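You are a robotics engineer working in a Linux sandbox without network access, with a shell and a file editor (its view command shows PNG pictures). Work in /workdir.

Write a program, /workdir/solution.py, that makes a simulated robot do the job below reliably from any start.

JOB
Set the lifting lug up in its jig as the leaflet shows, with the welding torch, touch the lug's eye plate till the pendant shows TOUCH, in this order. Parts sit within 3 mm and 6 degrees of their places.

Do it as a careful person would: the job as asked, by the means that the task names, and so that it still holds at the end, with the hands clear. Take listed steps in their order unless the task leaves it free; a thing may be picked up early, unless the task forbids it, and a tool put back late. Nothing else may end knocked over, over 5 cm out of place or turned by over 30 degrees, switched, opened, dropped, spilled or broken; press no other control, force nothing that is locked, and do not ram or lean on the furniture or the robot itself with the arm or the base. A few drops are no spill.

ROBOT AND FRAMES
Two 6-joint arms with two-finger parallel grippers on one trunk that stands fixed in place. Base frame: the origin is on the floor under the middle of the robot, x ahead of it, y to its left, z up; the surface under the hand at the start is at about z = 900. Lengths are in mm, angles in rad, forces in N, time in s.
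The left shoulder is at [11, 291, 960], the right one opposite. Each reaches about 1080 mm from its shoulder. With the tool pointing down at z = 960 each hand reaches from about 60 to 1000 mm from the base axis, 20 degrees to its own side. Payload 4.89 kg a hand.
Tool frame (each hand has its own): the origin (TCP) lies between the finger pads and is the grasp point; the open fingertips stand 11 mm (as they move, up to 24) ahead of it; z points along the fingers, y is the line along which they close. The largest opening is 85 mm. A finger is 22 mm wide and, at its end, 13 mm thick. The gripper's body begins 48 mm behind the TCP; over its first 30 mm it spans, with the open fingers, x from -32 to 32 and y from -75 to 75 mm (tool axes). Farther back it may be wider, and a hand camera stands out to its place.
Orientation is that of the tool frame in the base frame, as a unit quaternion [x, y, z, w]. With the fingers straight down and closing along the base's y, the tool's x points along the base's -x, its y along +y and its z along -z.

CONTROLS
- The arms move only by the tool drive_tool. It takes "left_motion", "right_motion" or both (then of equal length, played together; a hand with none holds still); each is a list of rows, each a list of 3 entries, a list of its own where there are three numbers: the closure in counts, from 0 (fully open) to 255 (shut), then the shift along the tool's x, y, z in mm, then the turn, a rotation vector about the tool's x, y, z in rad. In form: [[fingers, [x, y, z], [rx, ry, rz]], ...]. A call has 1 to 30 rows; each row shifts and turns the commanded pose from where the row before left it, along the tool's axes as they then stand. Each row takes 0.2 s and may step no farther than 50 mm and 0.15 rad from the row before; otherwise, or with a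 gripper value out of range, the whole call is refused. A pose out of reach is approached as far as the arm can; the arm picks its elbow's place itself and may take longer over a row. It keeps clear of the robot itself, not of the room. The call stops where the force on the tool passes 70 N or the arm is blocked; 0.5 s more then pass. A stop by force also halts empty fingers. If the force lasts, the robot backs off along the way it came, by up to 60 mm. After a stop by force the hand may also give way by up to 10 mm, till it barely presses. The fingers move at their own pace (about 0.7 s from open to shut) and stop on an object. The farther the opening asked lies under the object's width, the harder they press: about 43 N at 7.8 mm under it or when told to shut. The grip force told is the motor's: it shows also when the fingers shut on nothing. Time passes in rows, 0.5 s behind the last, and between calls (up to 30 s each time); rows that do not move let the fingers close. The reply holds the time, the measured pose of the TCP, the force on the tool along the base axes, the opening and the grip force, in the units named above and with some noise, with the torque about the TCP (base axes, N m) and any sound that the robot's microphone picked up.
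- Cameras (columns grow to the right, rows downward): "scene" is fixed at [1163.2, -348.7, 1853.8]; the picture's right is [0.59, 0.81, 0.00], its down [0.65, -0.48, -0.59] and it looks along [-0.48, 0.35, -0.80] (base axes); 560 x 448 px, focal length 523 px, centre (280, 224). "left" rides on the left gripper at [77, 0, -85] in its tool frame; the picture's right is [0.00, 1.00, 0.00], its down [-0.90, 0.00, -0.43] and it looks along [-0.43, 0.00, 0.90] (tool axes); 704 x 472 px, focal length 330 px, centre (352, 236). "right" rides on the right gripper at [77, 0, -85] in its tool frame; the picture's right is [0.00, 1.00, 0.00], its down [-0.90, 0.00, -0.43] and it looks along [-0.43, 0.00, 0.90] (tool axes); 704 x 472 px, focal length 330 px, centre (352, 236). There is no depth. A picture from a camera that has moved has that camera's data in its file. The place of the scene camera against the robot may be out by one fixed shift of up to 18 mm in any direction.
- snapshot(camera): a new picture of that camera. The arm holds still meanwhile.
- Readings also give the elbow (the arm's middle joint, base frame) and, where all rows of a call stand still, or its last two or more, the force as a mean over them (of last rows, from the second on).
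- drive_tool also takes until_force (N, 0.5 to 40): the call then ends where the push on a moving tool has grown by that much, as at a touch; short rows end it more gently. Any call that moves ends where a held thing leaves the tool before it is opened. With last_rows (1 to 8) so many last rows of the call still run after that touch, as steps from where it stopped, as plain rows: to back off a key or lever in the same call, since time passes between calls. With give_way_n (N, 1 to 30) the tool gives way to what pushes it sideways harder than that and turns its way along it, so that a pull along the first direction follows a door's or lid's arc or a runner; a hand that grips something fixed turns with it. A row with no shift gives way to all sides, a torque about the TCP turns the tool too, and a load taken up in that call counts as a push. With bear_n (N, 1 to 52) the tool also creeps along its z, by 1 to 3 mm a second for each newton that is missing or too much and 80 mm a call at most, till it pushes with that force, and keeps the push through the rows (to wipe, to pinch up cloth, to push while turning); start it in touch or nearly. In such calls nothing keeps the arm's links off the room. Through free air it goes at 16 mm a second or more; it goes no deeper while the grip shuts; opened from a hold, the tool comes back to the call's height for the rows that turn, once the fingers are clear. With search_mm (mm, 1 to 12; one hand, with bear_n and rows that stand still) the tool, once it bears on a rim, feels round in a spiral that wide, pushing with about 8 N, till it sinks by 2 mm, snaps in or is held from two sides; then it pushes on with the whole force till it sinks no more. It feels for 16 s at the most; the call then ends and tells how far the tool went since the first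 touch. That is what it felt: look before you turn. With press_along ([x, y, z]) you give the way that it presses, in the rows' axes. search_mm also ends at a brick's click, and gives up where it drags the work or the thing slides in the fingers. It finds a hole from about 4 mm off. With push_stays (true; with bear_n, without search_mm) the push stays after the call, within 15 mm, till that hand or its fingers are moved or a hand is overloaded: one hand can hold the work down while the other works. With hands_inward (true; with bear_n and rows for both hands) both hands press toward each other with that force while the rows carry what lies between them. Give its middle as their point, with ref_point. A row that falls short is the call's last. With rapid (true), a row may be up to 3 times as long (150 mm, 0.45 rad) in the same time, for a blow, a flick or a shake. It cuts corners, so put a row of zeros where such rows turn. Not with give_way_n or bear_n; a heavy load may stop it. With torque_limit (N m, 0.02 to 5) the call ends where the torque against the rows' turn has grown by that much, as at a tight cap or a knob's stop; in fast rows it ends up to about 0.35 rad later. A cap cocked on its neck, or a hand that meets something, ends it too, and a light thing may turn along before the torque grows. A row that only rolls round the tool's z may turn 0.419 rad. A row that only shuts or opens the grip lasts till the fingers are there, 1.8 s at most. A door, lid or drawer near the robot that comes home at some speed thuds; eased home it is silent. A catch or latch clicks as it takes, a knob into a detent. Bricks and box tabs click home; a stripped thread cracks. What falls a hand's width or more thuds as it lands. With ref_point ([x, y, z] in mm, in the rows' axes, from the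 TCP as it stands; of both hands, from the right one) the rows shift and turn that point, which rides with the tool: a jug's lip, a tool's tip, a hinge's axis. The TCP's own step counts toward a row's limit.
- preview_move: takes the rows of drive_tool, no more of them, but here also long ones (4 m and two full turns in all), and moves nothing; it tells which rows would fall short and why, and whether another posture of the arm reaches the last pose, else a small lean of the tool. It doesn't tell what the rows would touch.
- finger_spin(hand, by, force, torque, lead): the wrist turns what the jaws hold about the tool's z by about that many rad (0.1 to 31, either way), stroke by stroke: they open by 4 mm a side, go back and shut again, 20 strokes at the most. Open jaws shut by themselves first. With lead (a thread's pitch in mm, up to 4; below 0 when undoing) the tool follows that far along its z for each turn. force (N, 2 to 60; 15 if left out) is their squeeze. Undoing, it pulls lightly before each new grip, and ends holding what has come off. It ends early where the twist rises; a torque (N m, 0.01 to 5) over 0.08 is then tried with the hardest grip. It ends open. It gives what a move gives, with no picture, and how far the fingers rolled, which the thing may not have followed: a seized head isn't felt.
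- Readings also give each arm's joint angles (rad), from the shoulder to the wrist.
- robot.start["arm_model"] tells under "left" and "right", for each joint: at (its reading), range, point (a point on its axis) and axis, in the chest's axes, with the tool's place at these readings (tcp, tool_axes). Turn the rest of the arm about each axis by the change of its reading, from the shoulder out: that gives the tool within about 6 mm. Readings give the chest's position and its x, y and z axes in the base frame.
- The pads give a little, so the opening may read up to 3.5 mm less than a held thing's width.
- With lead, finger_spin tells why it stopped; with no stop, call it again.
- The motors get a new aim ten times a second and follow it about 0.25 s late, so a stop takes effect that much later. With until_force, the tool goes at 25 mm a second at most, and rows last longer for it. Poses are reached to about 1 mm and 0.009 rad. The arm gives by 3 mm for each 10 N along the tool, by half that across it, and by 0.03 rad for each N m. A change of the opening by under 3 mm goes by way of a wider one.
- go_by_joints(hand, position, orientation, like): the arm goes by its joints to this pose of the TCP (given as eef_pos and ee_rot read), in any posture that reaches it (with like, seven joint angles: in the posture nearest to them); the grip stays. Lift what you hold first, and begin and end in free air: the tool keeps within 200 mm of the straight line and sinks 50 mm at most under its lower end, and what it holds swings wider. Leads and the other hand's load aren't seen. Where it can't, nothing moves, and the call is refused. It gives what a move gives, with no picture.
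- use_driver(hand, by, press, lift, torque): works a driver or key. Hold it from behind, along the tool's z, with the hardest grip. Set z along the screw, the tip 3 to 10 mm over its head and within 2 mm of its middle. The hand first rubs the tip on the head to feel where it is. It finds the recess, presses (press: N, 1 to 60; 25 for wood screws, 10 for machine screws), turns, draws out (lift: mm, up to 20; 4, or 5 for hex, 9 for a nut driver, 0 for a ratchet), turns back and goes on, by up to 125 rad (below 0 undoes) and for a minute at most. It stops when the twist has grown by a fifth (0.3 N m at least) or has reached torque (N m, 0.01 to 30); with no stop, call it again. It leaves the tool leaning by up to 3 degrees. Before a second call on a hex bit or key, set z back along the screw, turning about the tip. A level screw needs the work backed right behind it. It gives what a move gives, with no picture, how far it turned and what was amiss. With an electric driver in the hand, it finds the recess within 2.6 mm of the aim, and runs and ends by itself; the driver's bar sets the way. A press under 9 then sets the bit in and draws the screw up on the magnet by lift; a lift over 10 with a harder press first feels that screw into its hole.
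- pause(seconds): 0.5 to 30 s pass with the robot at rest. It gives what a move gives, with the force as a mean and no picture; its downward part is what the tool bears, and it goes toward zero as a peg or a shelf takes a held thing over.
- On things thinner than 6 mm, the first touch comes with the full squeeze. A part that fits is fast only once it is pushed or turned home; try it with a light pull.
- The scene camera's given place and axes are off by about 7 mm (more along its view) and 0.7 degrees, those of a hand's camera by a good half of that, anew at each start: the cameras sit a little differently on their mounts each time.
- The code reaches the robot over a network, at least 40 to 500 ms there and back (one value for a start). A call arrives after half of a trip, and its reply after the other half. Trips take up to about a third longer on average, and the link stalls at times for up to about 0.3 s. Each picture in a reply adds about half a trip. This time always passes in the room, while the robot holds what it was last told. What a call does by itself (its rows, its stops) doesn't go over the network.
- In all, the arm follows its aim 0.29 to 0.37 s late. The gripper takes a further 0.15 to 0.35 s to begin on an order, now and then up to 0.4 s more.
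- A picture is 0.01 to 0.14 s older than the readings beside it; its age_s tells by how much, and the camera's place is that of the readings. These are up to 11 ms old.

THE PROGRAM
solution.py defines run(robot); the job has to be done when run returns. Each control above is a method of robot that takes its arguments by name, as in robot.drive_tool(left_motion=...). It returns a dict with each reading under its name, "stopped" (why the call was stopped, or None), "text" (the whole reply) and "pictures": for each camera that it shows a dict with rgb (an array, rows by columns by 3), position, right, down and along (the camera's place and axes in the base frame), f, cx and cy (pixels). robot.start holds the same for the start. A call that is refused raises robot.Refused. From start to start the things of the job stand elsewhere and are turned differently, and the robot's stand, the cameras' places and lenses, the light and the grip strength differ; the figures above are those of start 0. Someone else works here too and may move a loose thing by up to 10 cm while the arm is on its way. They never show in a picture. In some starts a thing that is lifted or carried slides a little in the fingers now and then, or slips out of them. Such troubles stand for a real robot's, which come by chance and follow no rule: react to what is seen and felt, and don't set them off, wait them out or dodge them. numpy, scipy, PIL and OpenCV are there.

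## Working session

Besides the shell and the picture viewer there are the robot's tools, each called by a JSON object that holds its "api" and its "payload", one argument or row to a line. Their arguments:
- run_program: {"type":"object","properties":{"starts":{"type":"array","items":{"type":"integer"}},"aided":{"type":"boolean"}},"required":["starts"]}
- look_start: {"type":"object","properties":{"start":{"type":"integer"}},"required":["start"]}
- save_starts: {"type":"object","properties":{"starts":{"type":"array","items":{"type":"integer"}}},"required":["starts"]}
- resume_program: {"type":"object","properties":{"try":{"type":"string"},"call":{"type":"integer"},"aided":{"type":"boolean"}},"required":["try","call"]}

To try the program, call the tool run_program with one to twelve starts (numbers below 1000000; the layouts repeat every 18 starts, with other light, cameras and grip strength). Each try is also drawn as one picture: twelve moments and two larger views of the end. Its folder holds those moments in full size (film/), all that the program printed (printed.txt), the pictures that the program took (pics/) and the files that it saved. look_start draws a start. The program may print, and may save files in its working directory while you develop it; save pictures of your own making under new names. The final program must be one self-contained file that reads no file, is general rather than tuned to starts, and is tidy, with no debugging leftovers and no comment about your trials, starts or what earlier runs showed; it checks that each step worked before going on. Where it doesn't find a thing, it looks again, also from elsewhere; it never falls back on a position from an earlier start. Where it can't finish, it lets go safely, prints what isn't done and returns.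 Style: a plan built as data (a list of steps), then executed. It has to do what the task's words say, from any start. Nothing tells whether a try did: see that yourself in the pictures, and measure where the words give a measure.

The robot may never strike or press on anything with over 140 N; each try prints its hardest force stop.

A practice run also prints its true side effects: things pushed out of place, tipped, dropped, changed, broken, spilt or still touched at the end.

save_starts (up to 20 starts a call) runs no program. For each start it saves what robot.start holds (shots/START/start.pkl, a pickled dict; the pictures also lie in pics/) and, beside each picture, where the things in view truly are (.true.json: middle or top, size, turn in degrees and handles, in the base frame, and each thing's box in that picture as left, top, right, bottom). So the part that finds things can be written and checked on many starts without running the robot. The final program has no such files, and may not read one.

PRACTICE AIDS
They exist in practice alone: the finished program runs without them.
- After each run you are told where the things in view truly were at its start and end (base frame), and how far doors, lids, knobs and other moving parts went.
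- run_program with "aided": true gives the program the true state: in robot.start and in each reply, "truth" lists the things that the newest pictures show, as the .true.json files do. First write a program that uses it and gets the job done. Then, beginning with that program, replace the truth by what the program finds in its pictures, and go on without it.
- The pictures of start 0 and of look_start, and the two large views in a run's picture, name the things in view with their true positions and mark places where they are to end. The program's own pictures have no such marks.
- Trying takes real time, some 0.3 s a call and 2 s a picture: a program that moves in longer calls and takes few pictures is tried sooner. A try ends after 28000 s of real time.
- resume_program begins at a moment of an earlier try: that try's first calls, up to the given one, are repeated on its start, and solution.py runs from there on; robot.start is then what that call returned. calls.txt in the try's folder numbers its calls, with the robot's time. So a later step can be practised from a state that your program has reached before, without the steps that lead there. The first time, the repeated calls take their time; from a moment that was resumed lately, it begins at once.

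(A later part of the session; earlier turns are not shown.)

View /tmp/scenes0.png

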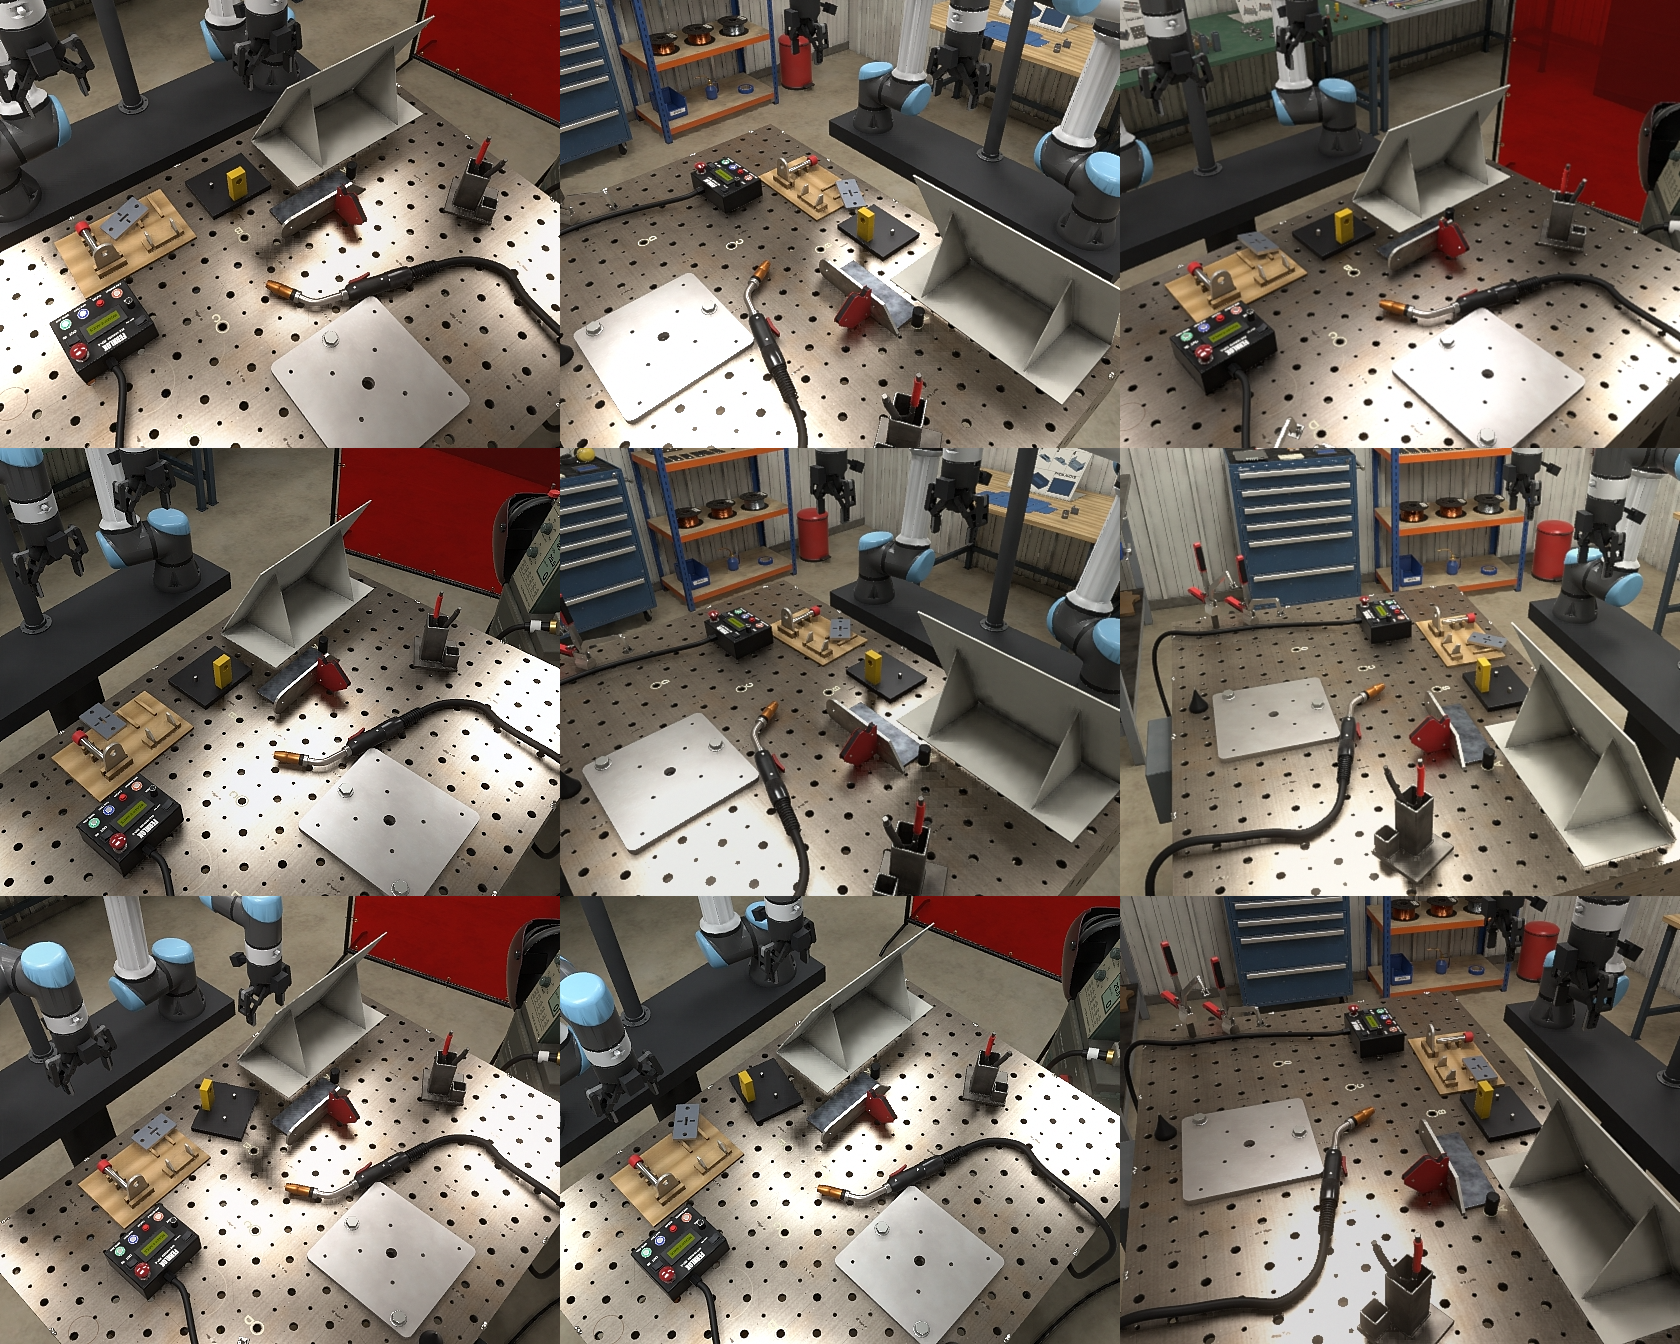

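View /tmp/scenes1.png

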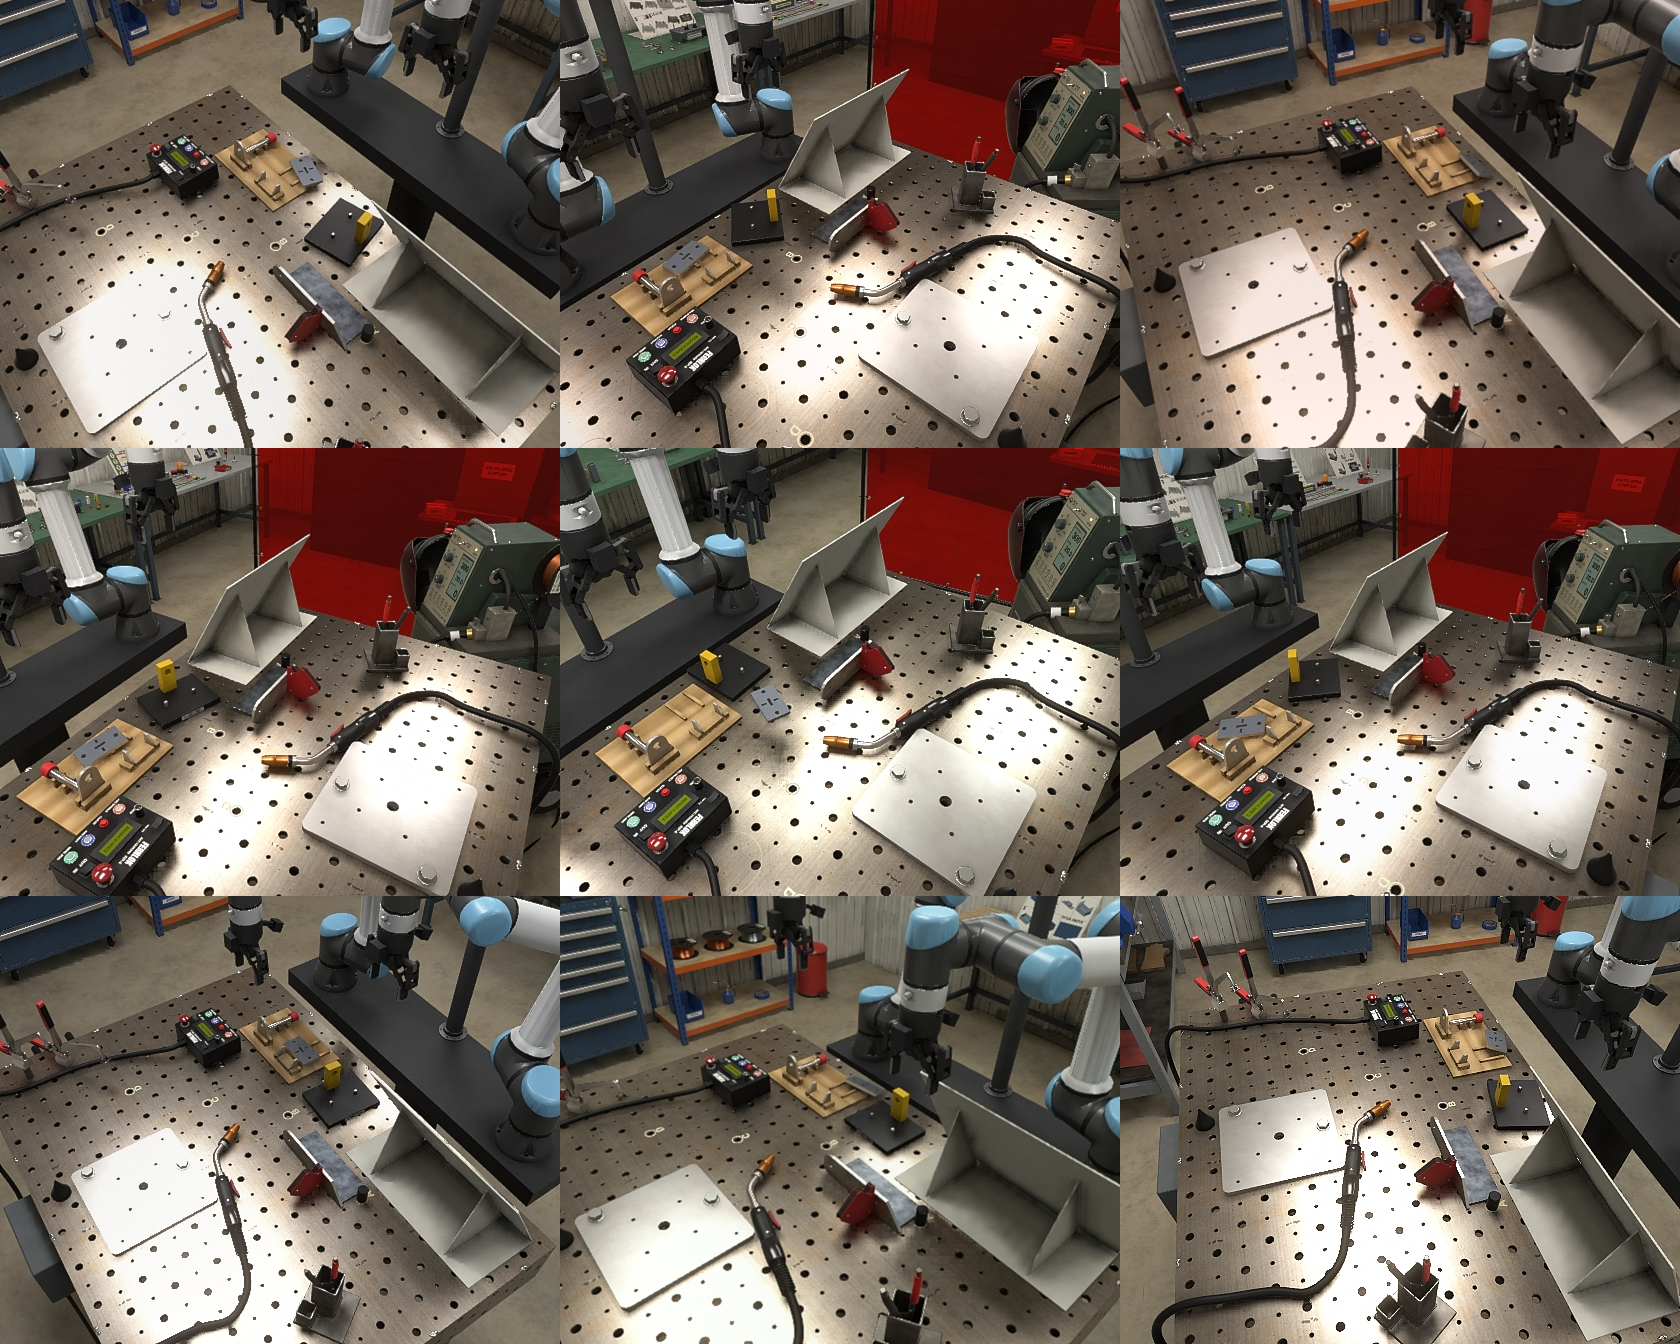

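```bash
mkdir -p /workdir/dev; cd /workdir; cat > dev/lib0.py <<'E'
import numpy as np, cv2, pickle, json, os
from scipy.spatial.transform import Rotation as Rot
def Rz(a): return Rot.from_euler('z',a,degrees=True).as_matrix()
def Ry(a): return Rot.from_euler('y',a,degrees=True).as_matrix()
def Rx(a): return Rot.from_euler('x',a,degrees=True).as_matrix()
DOWN=np.diag([-1.,1.,-1.])
CAM=np.array([77.,0,-85])
class H:
    def __init__(s,robot):
        s.r=robot; s.last=dict(robot.start); s.grip={'left':0,'right':0}; s.n=0
    def pose(s,h):
        return np.array(s.last[h+'_eef_pos'],float),Rot.from_quat(s.last[h+'_ee_rot']).as_matrix()
    def rows(s,h,p,R,step=45,turn=0.14,grip=None):
        p0,R0=s.pose(h)
        g=s.grip[h] if grip is None else grip
        rv=Rot.from_matrix(R0.T@R).as_rotvec()
        n=max(1,int(np.ceil(max(np.linalg.norm(p-p0)/step,np.linalg.norm(rv)/turn))))
        out=[];Rc=R0
        for i in range(n):
            out.append([g,(Rc.T@(p-p0)/n).tolist(),(rv/n).tolist()])
            Rc=Rc@Rot.from_rotvec(rv/n).as_matrix()
        return out
    def drive(s,h,rows,**k):
        r=s.r.drive_tool(**{h+'_motion':rows},**k); s.last.update(r); s.grip[h]=rows[-1][0]
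        return r
    def move(s,h,p,R=None,step=45,turn=0.14,grip=None,**k):
        p=np.array(p,float)
        if R is None: R=s.pose(h)[1]
        rows=s.rows(h,p,R,step,turn,grip)
        while rows:
            r=s.drive(h,rows[:30],**k); rows=rows[30:]
            if r['stopped']: break
        q,Q=s.pose(h)
        print('move',h,np.round(p,1),'err',np.round(q-p,1),np.round(Rot.from_matrix(Q@R.T).as_rotvec(degrees=True),2),'F',r[h+'_contact_force'],'w',r[h+'_width'],r['stopped'],list(r['pictures']),r['time'])
        return r
    def snap(s,h,name):
        r=s.r.snapshot(camera=h); s.last.update(r)
        d=dict(r['pictures'][h]); d['truth']=r.get('truth'); d['pose']=s.pose(h) if h!='scene' else None
        pickle.dump(d,open(name+'.pkl','wb')); cv2.imwrite(name+'.png',d['rgb'][:,:,::-1])
        return d
    def look(s,h,target,dist,yaw=0,pitch=0,name=None):
        R=Rz(yaw)@Ry(-pitch)@DOWN
        al=R@np.array([-0.43,0,0.903])
        c=np.array(target)-dist*al
        s.move(h,c-R@CAM,R)
        if name: return s.snap(h,name)
E
cat dev/lib0.py > solution.py; cat >> solution.py <<'E'
def run(robot):
    h=H(robot)
    print(os.getcwd(), os.listdir('.'))
    print([m for m in dir(robot) if not m.startswith('_')])
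    h.move('left',[400,300,1300])
    h.look('left',[585,355,1040],300,0,28,'leaf')
    h.look('left',[625,250,1095],190,0,28,'leaf1')
    h.look('left',[625,355,1095],190,0,28,'leaf2')
    h.look('left',[625,460,1095],190,0,28,'leaf3')
    h.look('left',[545,460,985],190,0,28,'leaf4')
    h.look('left',[545,355,985],190,0,28,'leaf5')
    r=h.look('left',[545,250,985],190,0,28,'leaf6')
    print(h.last['text'])
E
```

```text
(no output)
```

{"api": "run_program", "payload": {
  "starts": [2],
  "aided": true
}}

```text
start 2: the program ran to its end; ended at 14 s after 15 calls; force stops 0; side effects: none; picture: runs/002_start2/film.png
truly, at the start (base frame, mm): lug jig middle [585.0, 15.0, 946.0], turned -90.0 degrees; slotted pad middle [514.0, -153.0, 920.0], turned 179.0 degrees; eye plate middle [633.0, -305.0, 949.0], turned -90.0 degrees; gusset middle [633.0, -152.0, 929.0], turned 0.0 degrees; gusset middle [633.0, -212.0, 929.0], turned 0.0 degrees; locating pin middle [561.0, -315.0, 930.0], turned -90.0 degrees; welding torch middle [954.0, 88.0, 917.0], turned 118.0 degrees; parts board middle [585.0, -250.0, 915.0], turned -90.0 degrees; leaflet middle [585.0, 355.0, 1033.0], turned -90.0 degrees; arc enable button middle [732.0, -324.0, 961.0], slid to -0.0 (shut 0.0, open 2.0)
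truly, at the end (base frame, mm): lug jig middle [585.0, 15.0, 946.0], turned -90.0 degrees; slotted pad middle [514.0, -153.0, 920.0], turned 179.0 degrees; eye plate middle [633.0, -305.0, 949.0], turned -90.0 degrees; gusset middle [633.0, -152.0, 929.0], turned 0.0 degrees; gusset middle [633.0, -212.0, 929.0], turned 0.0 degrees; locating pin middle [561.0, -315.0, 930.0], turned -90.0 degrees; welding torch middle [954.0, 88.0, 917.0], turned 118.0 degrees; leaflet middle [585.0, 355.0, 1033.0], turned -90.0 degrees; short stop pin middle [729.0, 270.0, 910.0], turned -90.0 degrees; steel base plate middle [741.0, 153.0, 905.0], turned -90.0 degrees; upright steel tab middle [782.0, 145.0, 929.0], turned -90.0 degrees; red welding magnet middle [830.0, 182.0, 943.0], turned 0.0 degrees; parts board middle [585.0, -250.0, 915.0], turned -90.0 degrees; arc enable button middle [732.0, -324.0, 961.0], slid to -0.0 (shut 0.0, open 2.0)
truly, parts that move: arc enable button slides from 0 (shut) to 2 (open) mm: -0 at the start, -0 to -0 on the way, -0 at the end; pliers handle turns from 0 (shut) to 24 (open) degrees: 0.1 at the start, 0.1 to 0.1 on the way, 0.1 at the end
/workdir/runs/002_start2 ['.link', 'solution.py', 'printed.txt', 'pics']
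['Refused', 'start']
move left [ 400.  300. 1300.] err [-0.1 -0.7 -0.3] [-0.34  0.    0.  ] F [0.1, -0.7, 0.6] w 85.2 None [] 1.8
move left [ 451.8  355.  1179.7] err [1.3 1.6 0.5] [ 0.39  0.23 -0.14] F [-0.2, 0.1, -0.6] w 85.2 None [] 3.4
move left [ 580.2  250.  1169.2] err [-1.6  0.3  0.2] [0.22 0.12 0.06] F [0.5, -0.1, 0.8] w 85.2 None [] 5.2
move left [ 580.2  355.  1169.2] err [-1.4  1.7 -0.5] [-0.31 -0.24 -0.19] F [-0.2, -0.2, -1.3] w 85.2 None [] 6.9
move left [ 580.2  460.  1169.2] err [1.2 1.  0.4] [-0.17  0.09  0.19] F [0.5, -0.4, 0.0] w 85.2 None [] 8.6
move left [ 500.2  460.  1059.2] err [ 0.7 -1.5  0.8] [-0.06 -0.24  0.22] F [-0.5, -0.4, 0.1] w 85.2 None [] 10.6
move left [ 500.2  355.  1059.2] err [-0.9 -1.6 -2.2] [ 0.39  0.23 -0.14] F [-0.3, -0.4, 1.2] w 85.2 None [] 12.2
move left [ 500.2  250.  1059.2] err [ 1.6 -1.2  1.7] [ 0.   -0.13  0.  ] F [0.6, 0.2, 0.2] w 85.2 None [] 13.9
taken
```

```bash
cd /workdir/runs/002_start2; ls -R; cat calls.txt | head -20; python3 -c "
from PIL import Image
im=Image.open('leaf.png').rotate(180); im.resize((1408,944),Image.LANCZOS).save('/tmp/l.png')
W=Image.new('RGB',(704*3,472*2))
for i,n in enumerate([3,2,1,4,5,6]): W.paste(Image.open(f'leaf{n}.png').rotate(180),((i%3)*704,(i//3)*472))
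W.save('/tmp/l2.png')"
```

```text
.:
calls.txt
film
film.png
leaf.pkl
leaf.png
leaf1.pkl
leaf1.png
leaf2.pkl
leaf2.png
leaf3.pkl
leaf3.png
leaf4.pkl
leaf4.png
leaf5.pkl
leaf5.png
leaf6.pkl
leaf6.png
pics
printed.txt
solution.py

./film:
00_0s.png
01_0s.png
02_5s.png
03_5s.png
04_5s.png
05_5s.png
06_11s.png
07_11s.png
08_11s.png
09_11s.png
10_14s.png
11_14s.png

./pics:
000_left.json
000_left.png
000_right.json
000_right.png
000_scene.json
000_scene.png
003_left.json
003_left.png
006_left.json
006_left.png
008_left.json
008_left.png
010_left.json
010_left.png
013_left.json
013_left.png
015_left.json
015_left.png
017_left.json
017_left.png
1 1.8 s drive_tool
2 3.4 s drive_tool
3 3.5 s snapshot
4 5.2 s drive_tool
5 5.4 s snapshot
6 6.9 s drive_tool
7 7.1 s snapshot
8 8.6 s drive_tool
9 8.8 s snapshot
10 10.6 s drive_tool
11 10.7 s snapshot
12 12.2 s drive_tool
13 12.4 s snapshot
14 13.9 s drive_tool
15 14.1 s snapshot
```

View /tmp/l.png

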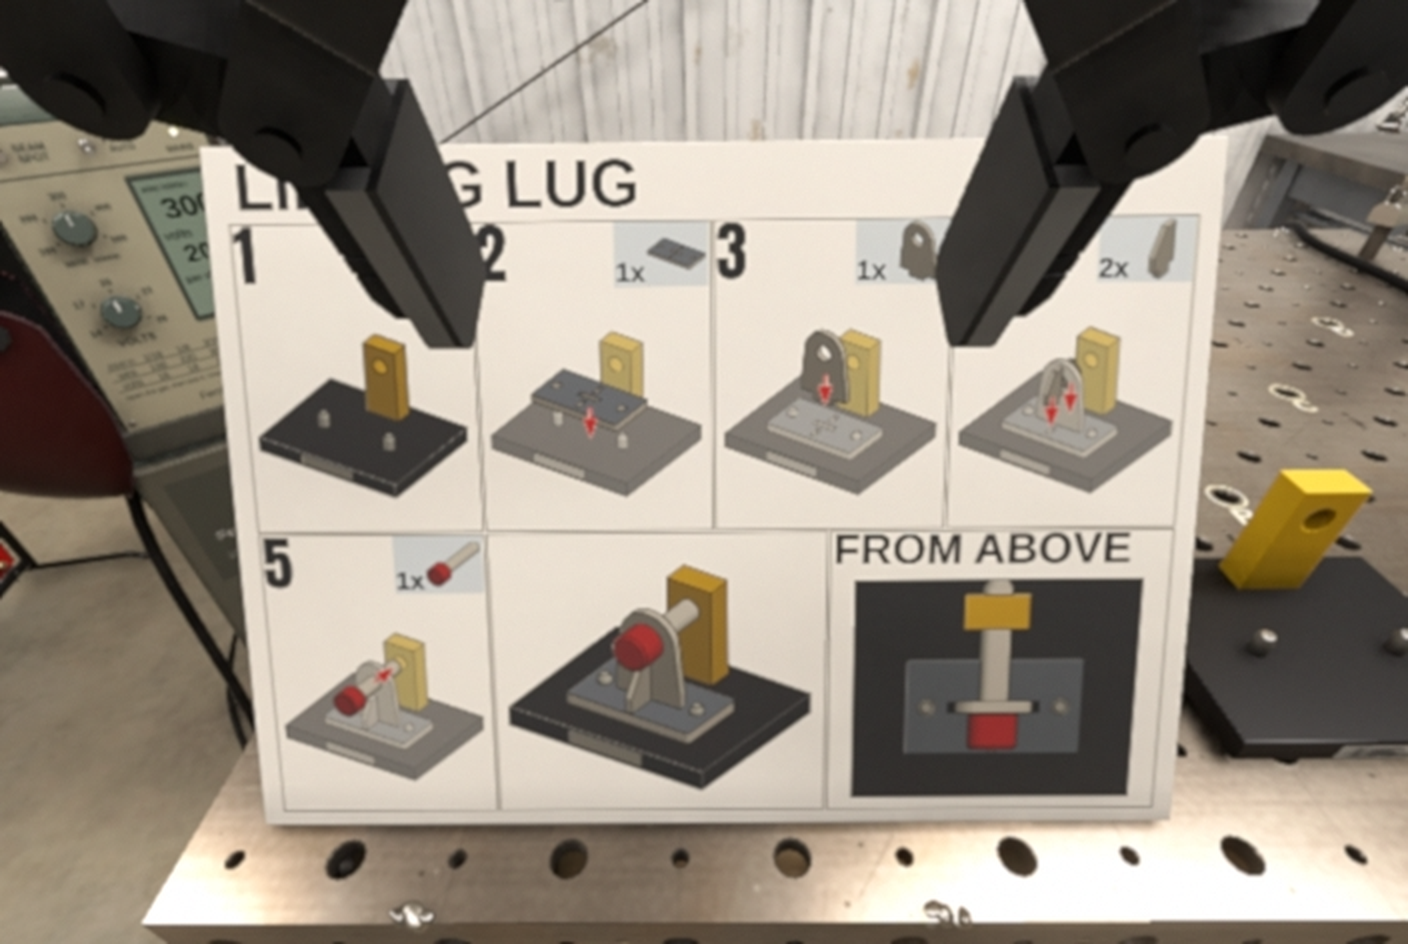

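View /tmp/l2.png

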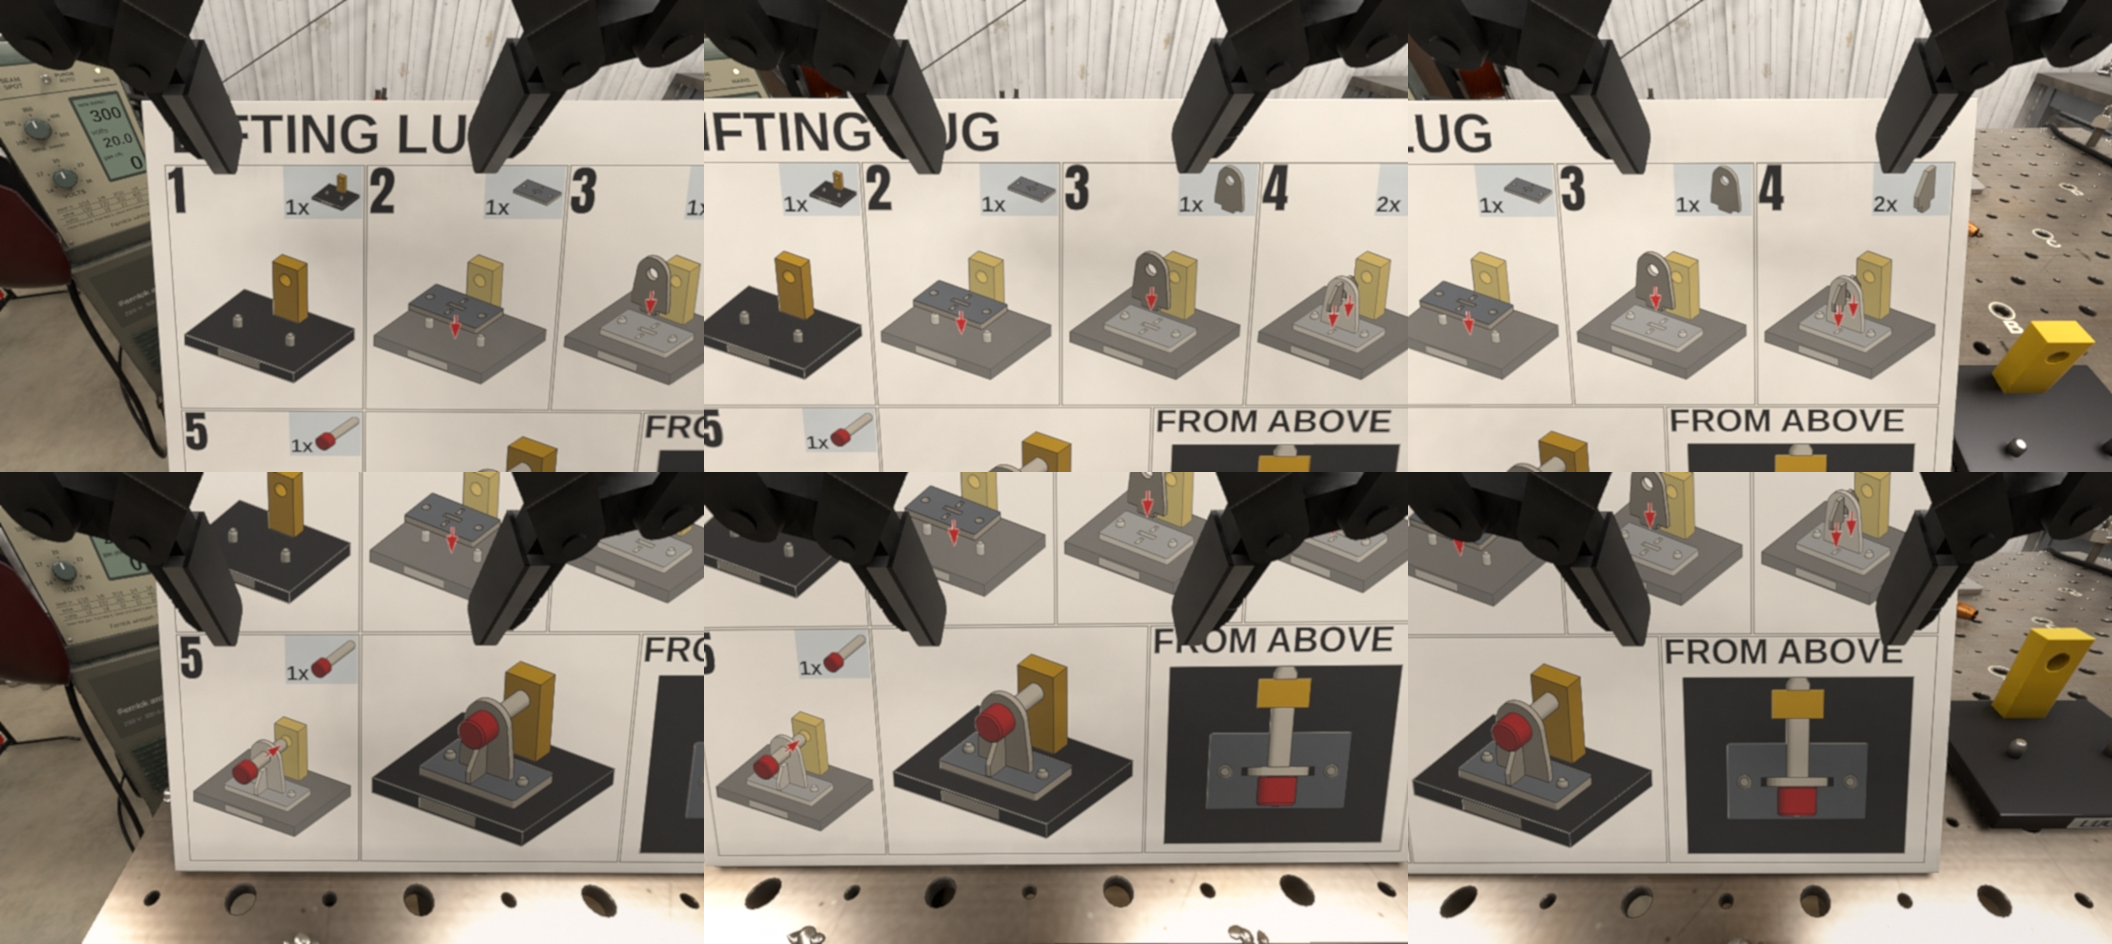

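```bash
cd /workdir; cat dev/lib0.py > solution.py; cat >> solution.py <<'E'
def run(robot):
    h=H(robot)
    h.move('left',[300,300,1330])
    h.look('right',[585,-200,915],300,0,-25,'board')
    h.look('right',[633,-180,930],180,0,-10,'gus0')
    h.look('right',[633,-180,930],180,90,10,'gus1')
    h.look('right',[633,-300,940],200,90,10,'eye1')
    h.look('right',[600,-305,940],200,0,10,'eye0')
    h.look('right',[600,-305,940],200,0,-25,'eye2')
    h.look('right',[520,-153,920],190,0,-25,'pad')
    h.look('right',[585,15,930],230,0,-25,'jig0')
    h.look('right',[585,15,940],230,0,15,'jig1')
    h.look('right',[585,15,940],230,90,15,'jig2')
    h.look('right',[780,-370,960],220,0,-10,'pend')
    h.look('right',[900,20,920],300,30,0,'torch')
    h.look('right',[880,-20,920],170,30,0,'tip')
    h.move('right',[500,-300,1250],DOWN)
    h.move('left',[500,150,1330])
    h.look('left',[990,110,920],260,0,0,'torch2')
E
```

```text
(no output)
```

{"api": "run_program", "payload": {
  "starts": [2],
  "aided": true
}}

```text
start 2: the program ran to its end; ended at 44 s after 31 calls; force stops 0; side effects: none; picture: runs/003_start2/film.png
truly, at the start (base frame, mm): lug jig middle [585.0, 15.0, 946.0], turned -90.0 degrees; slotted pad middle [514.0, -153.0, 920.0], turned 179.0 degrees; eye plate middle [633.0, -305.0, 949.0], turned -90.0 degrees; gusset middle [633.0, -152.0, 929.0], turned 0.0 degrees; gusset middle [633.0, -212.0, 929.0], turned 0.0 degrees; locating pin middle [561.0, -315.0, 930.0], turned -90.0 degrees; welding torch middle [954.0, 88.0, 917.0], turned 118.0 degrees; parts board middle [585.0, -250.0, 915.0], turned -90.0 degrees; leaflet middle [585.0, 355.0, 1033.0], turned -90.0 degrees; arc enable button middle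 [732.0, -324.0, 961.0], slid to -0.0 (shut 0.0, open 2.0)
truly, at the end (base frame, mm): lug jig middle [585.0, 15.0, 946.0], turned -90.0 degrees; slotted pad middle [514.0, -153.0, 920.0], turned 179.0 degrees; eye plate middle [633.0, -305.0, 949.0], turned -90.0 degrees; gusset middle [633.0, -152.0, 929.0], turned 0.0 degrees; gusset middle [633.0, -212.0, 929.0], turned 0.0 degrees; locating pin middle [561.0, -315.0, 930.0], turned -90.0 degrees; welding torch middle [954.0, 88.0, 917.0], turned 118.0 degrees; red welding magnet middle [830.0, 182.0, 943.0], turned 0.0 degrees; upright steel tab middle [782.0, 145.0, 929.0], turned -90.0 degrees; steel base plate middle [741.0, 153.0, 905.0], turned -90.0 degrees; torch trigger middle [964.0, 91.0, 917.0], turned to -0.0 degrees (shut 0.0, open 9.0); short stop pin middle [729.0, 270.0, 910.0], turned -90.0 degrees; torch nozzle middle [887.0, -54.0, 917.0], turned 118.0 degrees; welding pliers middle [940.0, 430.0, 1007.0], turned -13.0 degrees; parts board middle [585.0, -250.0, 915.0], turned -90.0 degrees; pliers handle middle [970.0, 422.0, 1025.0], turned to 0.1 degrees (shut 0.0, open 24.0)
truly, parts that move: arc enable button slides from 0 (shut) to 2 (open) mm: -0 at the start, -0 to -0 on the way, -0 at the end; voltage trim knob turns from -90 (shut) to 90 (open) degrees: -0 at the start, -0 to -0 on the way, -0 at the end; clear button slides from 0 (shut) to 2 (open) mm: -0 at the start, -0 to -0 on the way, -0 at the end; pendant power switch turns from -12 (shut) to 12 (open) degrees: 12 at the start, 12 to 12 on the way, 12 at the end; gas test button slides from 0 (shut) to 2 (open) mm: -0 at the start, -0 to -0 on the way, -0 at the end; wire jog button slides from 0 (shut) to 2 (open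) mm: -0 at the start, -0 to -0 on the way, -0 at the end; jog direction switch turns from -12 (shut) to 12 (open) degrees: -12 at the start, -12 to -12 on the way, -12 at the end; emergency stop button slides from 0 (shut) to 5 (open) mm: 0 at the start, 0 to 0 on the way, 0 at the end
move left [ 300.  300. 1330.] err [ 0.1 -1.  -0.7] [-0.34 -0.11  0.  ] F [0.2, -0.7, 0.5] w 85.2 None [] 1.8
move right [ 616.4 -200.  1105.5] err [1.  1.  1.4] [-0.2  -0.18  0.16] F [-1.0, -0.1, 0.7] w 85.1 None [] 3.8
move right [ 646.1 -180.  1006.4] err [-0.9  1.  -0. ] [ 0.34  0.33 -0.03] F [0.2, -0.1, 0.5] w 85.1 None [] 5.5
move right [ 633.  -193.9 1006.3] err [-0.6 -1.6 -0.9] [-0.26  0.02 -0.24] F [-0.3, 0.9, -0.6] w 85.1 None [] 8.9
move right [ 633.  -325.5 1032.6] err [ 1.   3.8 -0.2] [ 0.47 -0.09  0.15] F [-0.4, 0.5, -0.4] w 85.1 None [] 11.5
move right [ 574.5 -305.  1032.6] err [-0.3 -4.3 -0.8] [-0.22 -0.21 -0.13] F [0.3, 0.9, 0.3] w 85.1 None [] 15.8
move right [ 632.2 -305.  1030.4] err [-0.5  1.2 -1.4] [0.   0.18 0.  ] F [-0.4, 0.7, 0.7] w 85.1 None [] 18.3
move right [ 552.3 -153.  1000.4] err [-0.3 -3.2  0.1] [-0.22  0.07  0.05] F [-0.5, -0.4, -0.3] w 85.1 None [] 20.1
move right [ 617.    15.  1050.5] err [-0.6  2.2  1.6] [-0.11  0.07  0.02] F [-0.8, -0.3, 0.2] w 85.1 None [] 22.2
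move right [ 532.1   15.  1052.8] err [ 0.8 -0.5 -0.3] [ 0.34 -0.06  0.04] F [-0.3, -1.1, 0.4] w 85.1 None [] 24.4
move right [ 585.   -37.9 1052.8] err [-0.6  0.5  0.1] [-0.21 -0.34  0.12] F [0.9, -0.4, 0.5] w 85.1 None [] 27.9
move right [ 782.4 -370.  1075. ] err [ 1.7 -0.5 -0.4] [ 0.23  0.21 -0.02] F [0.0, -0.3, 0.3] w 85.1 None [] 31.4
move right [ 855.    -6.  1105.9] err [ -27.6 -130.8  -12.1] [ -0.84   3.58 -11.  ] F [-0.2, 0.2, -0.1] w 85.1 None [] 34.0
move right [883.4 -18.1 988.5] err [-47.4 -98.2  85.4] [-0.62  2.33 -8.55] F [-0.8, 0.7, 0.8] w 85.1 None [] 35.6
move right [ 500. -300. 1250.] err [-0.7  2.8  0. ] [ 0.   -0.23 -0.23] F [0.0, -0.1, -0.3] w 85.1 None [] 38.8
move left [ 500.  150. 1330.] err [-2.6 -0.6  1.5] [0.11 0.11 0.  ] F [-0.7, 0.0, 1.0] w 85.2 None [] 40.8
move left [ 955.2  110.  1069.8] err [-146.9   15.4   83.1] [-0.34 -0.34 -0.11] F [0.3, 0.0, 0.2] w 85.2 None [] 43.5
```

```bash
cd /workdir; cat > dev/mont.py <<'E'
import sys
from PIL import Image, ImageDraw
out=sys.argv[1]; cols=int(sys.argv[2]); fs=sys.argv[3:]
ims=[Image.open(f).convert('RGB') for f in fs]
w=max(i.width for i in ims); h=max(i.height for i in ims)
W=Image.new('RGB',(w*cols,h*((len(ims)+cols-1)//cols)))
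for i,im in enumerate(ims):
    ImageDraw.Draw(im).text((3,3),fs[i][-30:],fill=(0,255,0))
    W.paste(im,((i%cols)*w,(i//cols)*h))
W.save(out)
E
cd runs/003_start2; python3 ../../dev/mont.py /tmp/m1.png 2 board.png gus0.png gus1.png eye1.png eye0.png eye2.png;  python3 ../../dev/mont.py /tmp/m2.png 2 pad.png jig0.png jig1.png jig2.png pend.png torch2.png
```

```text
(no output)
```

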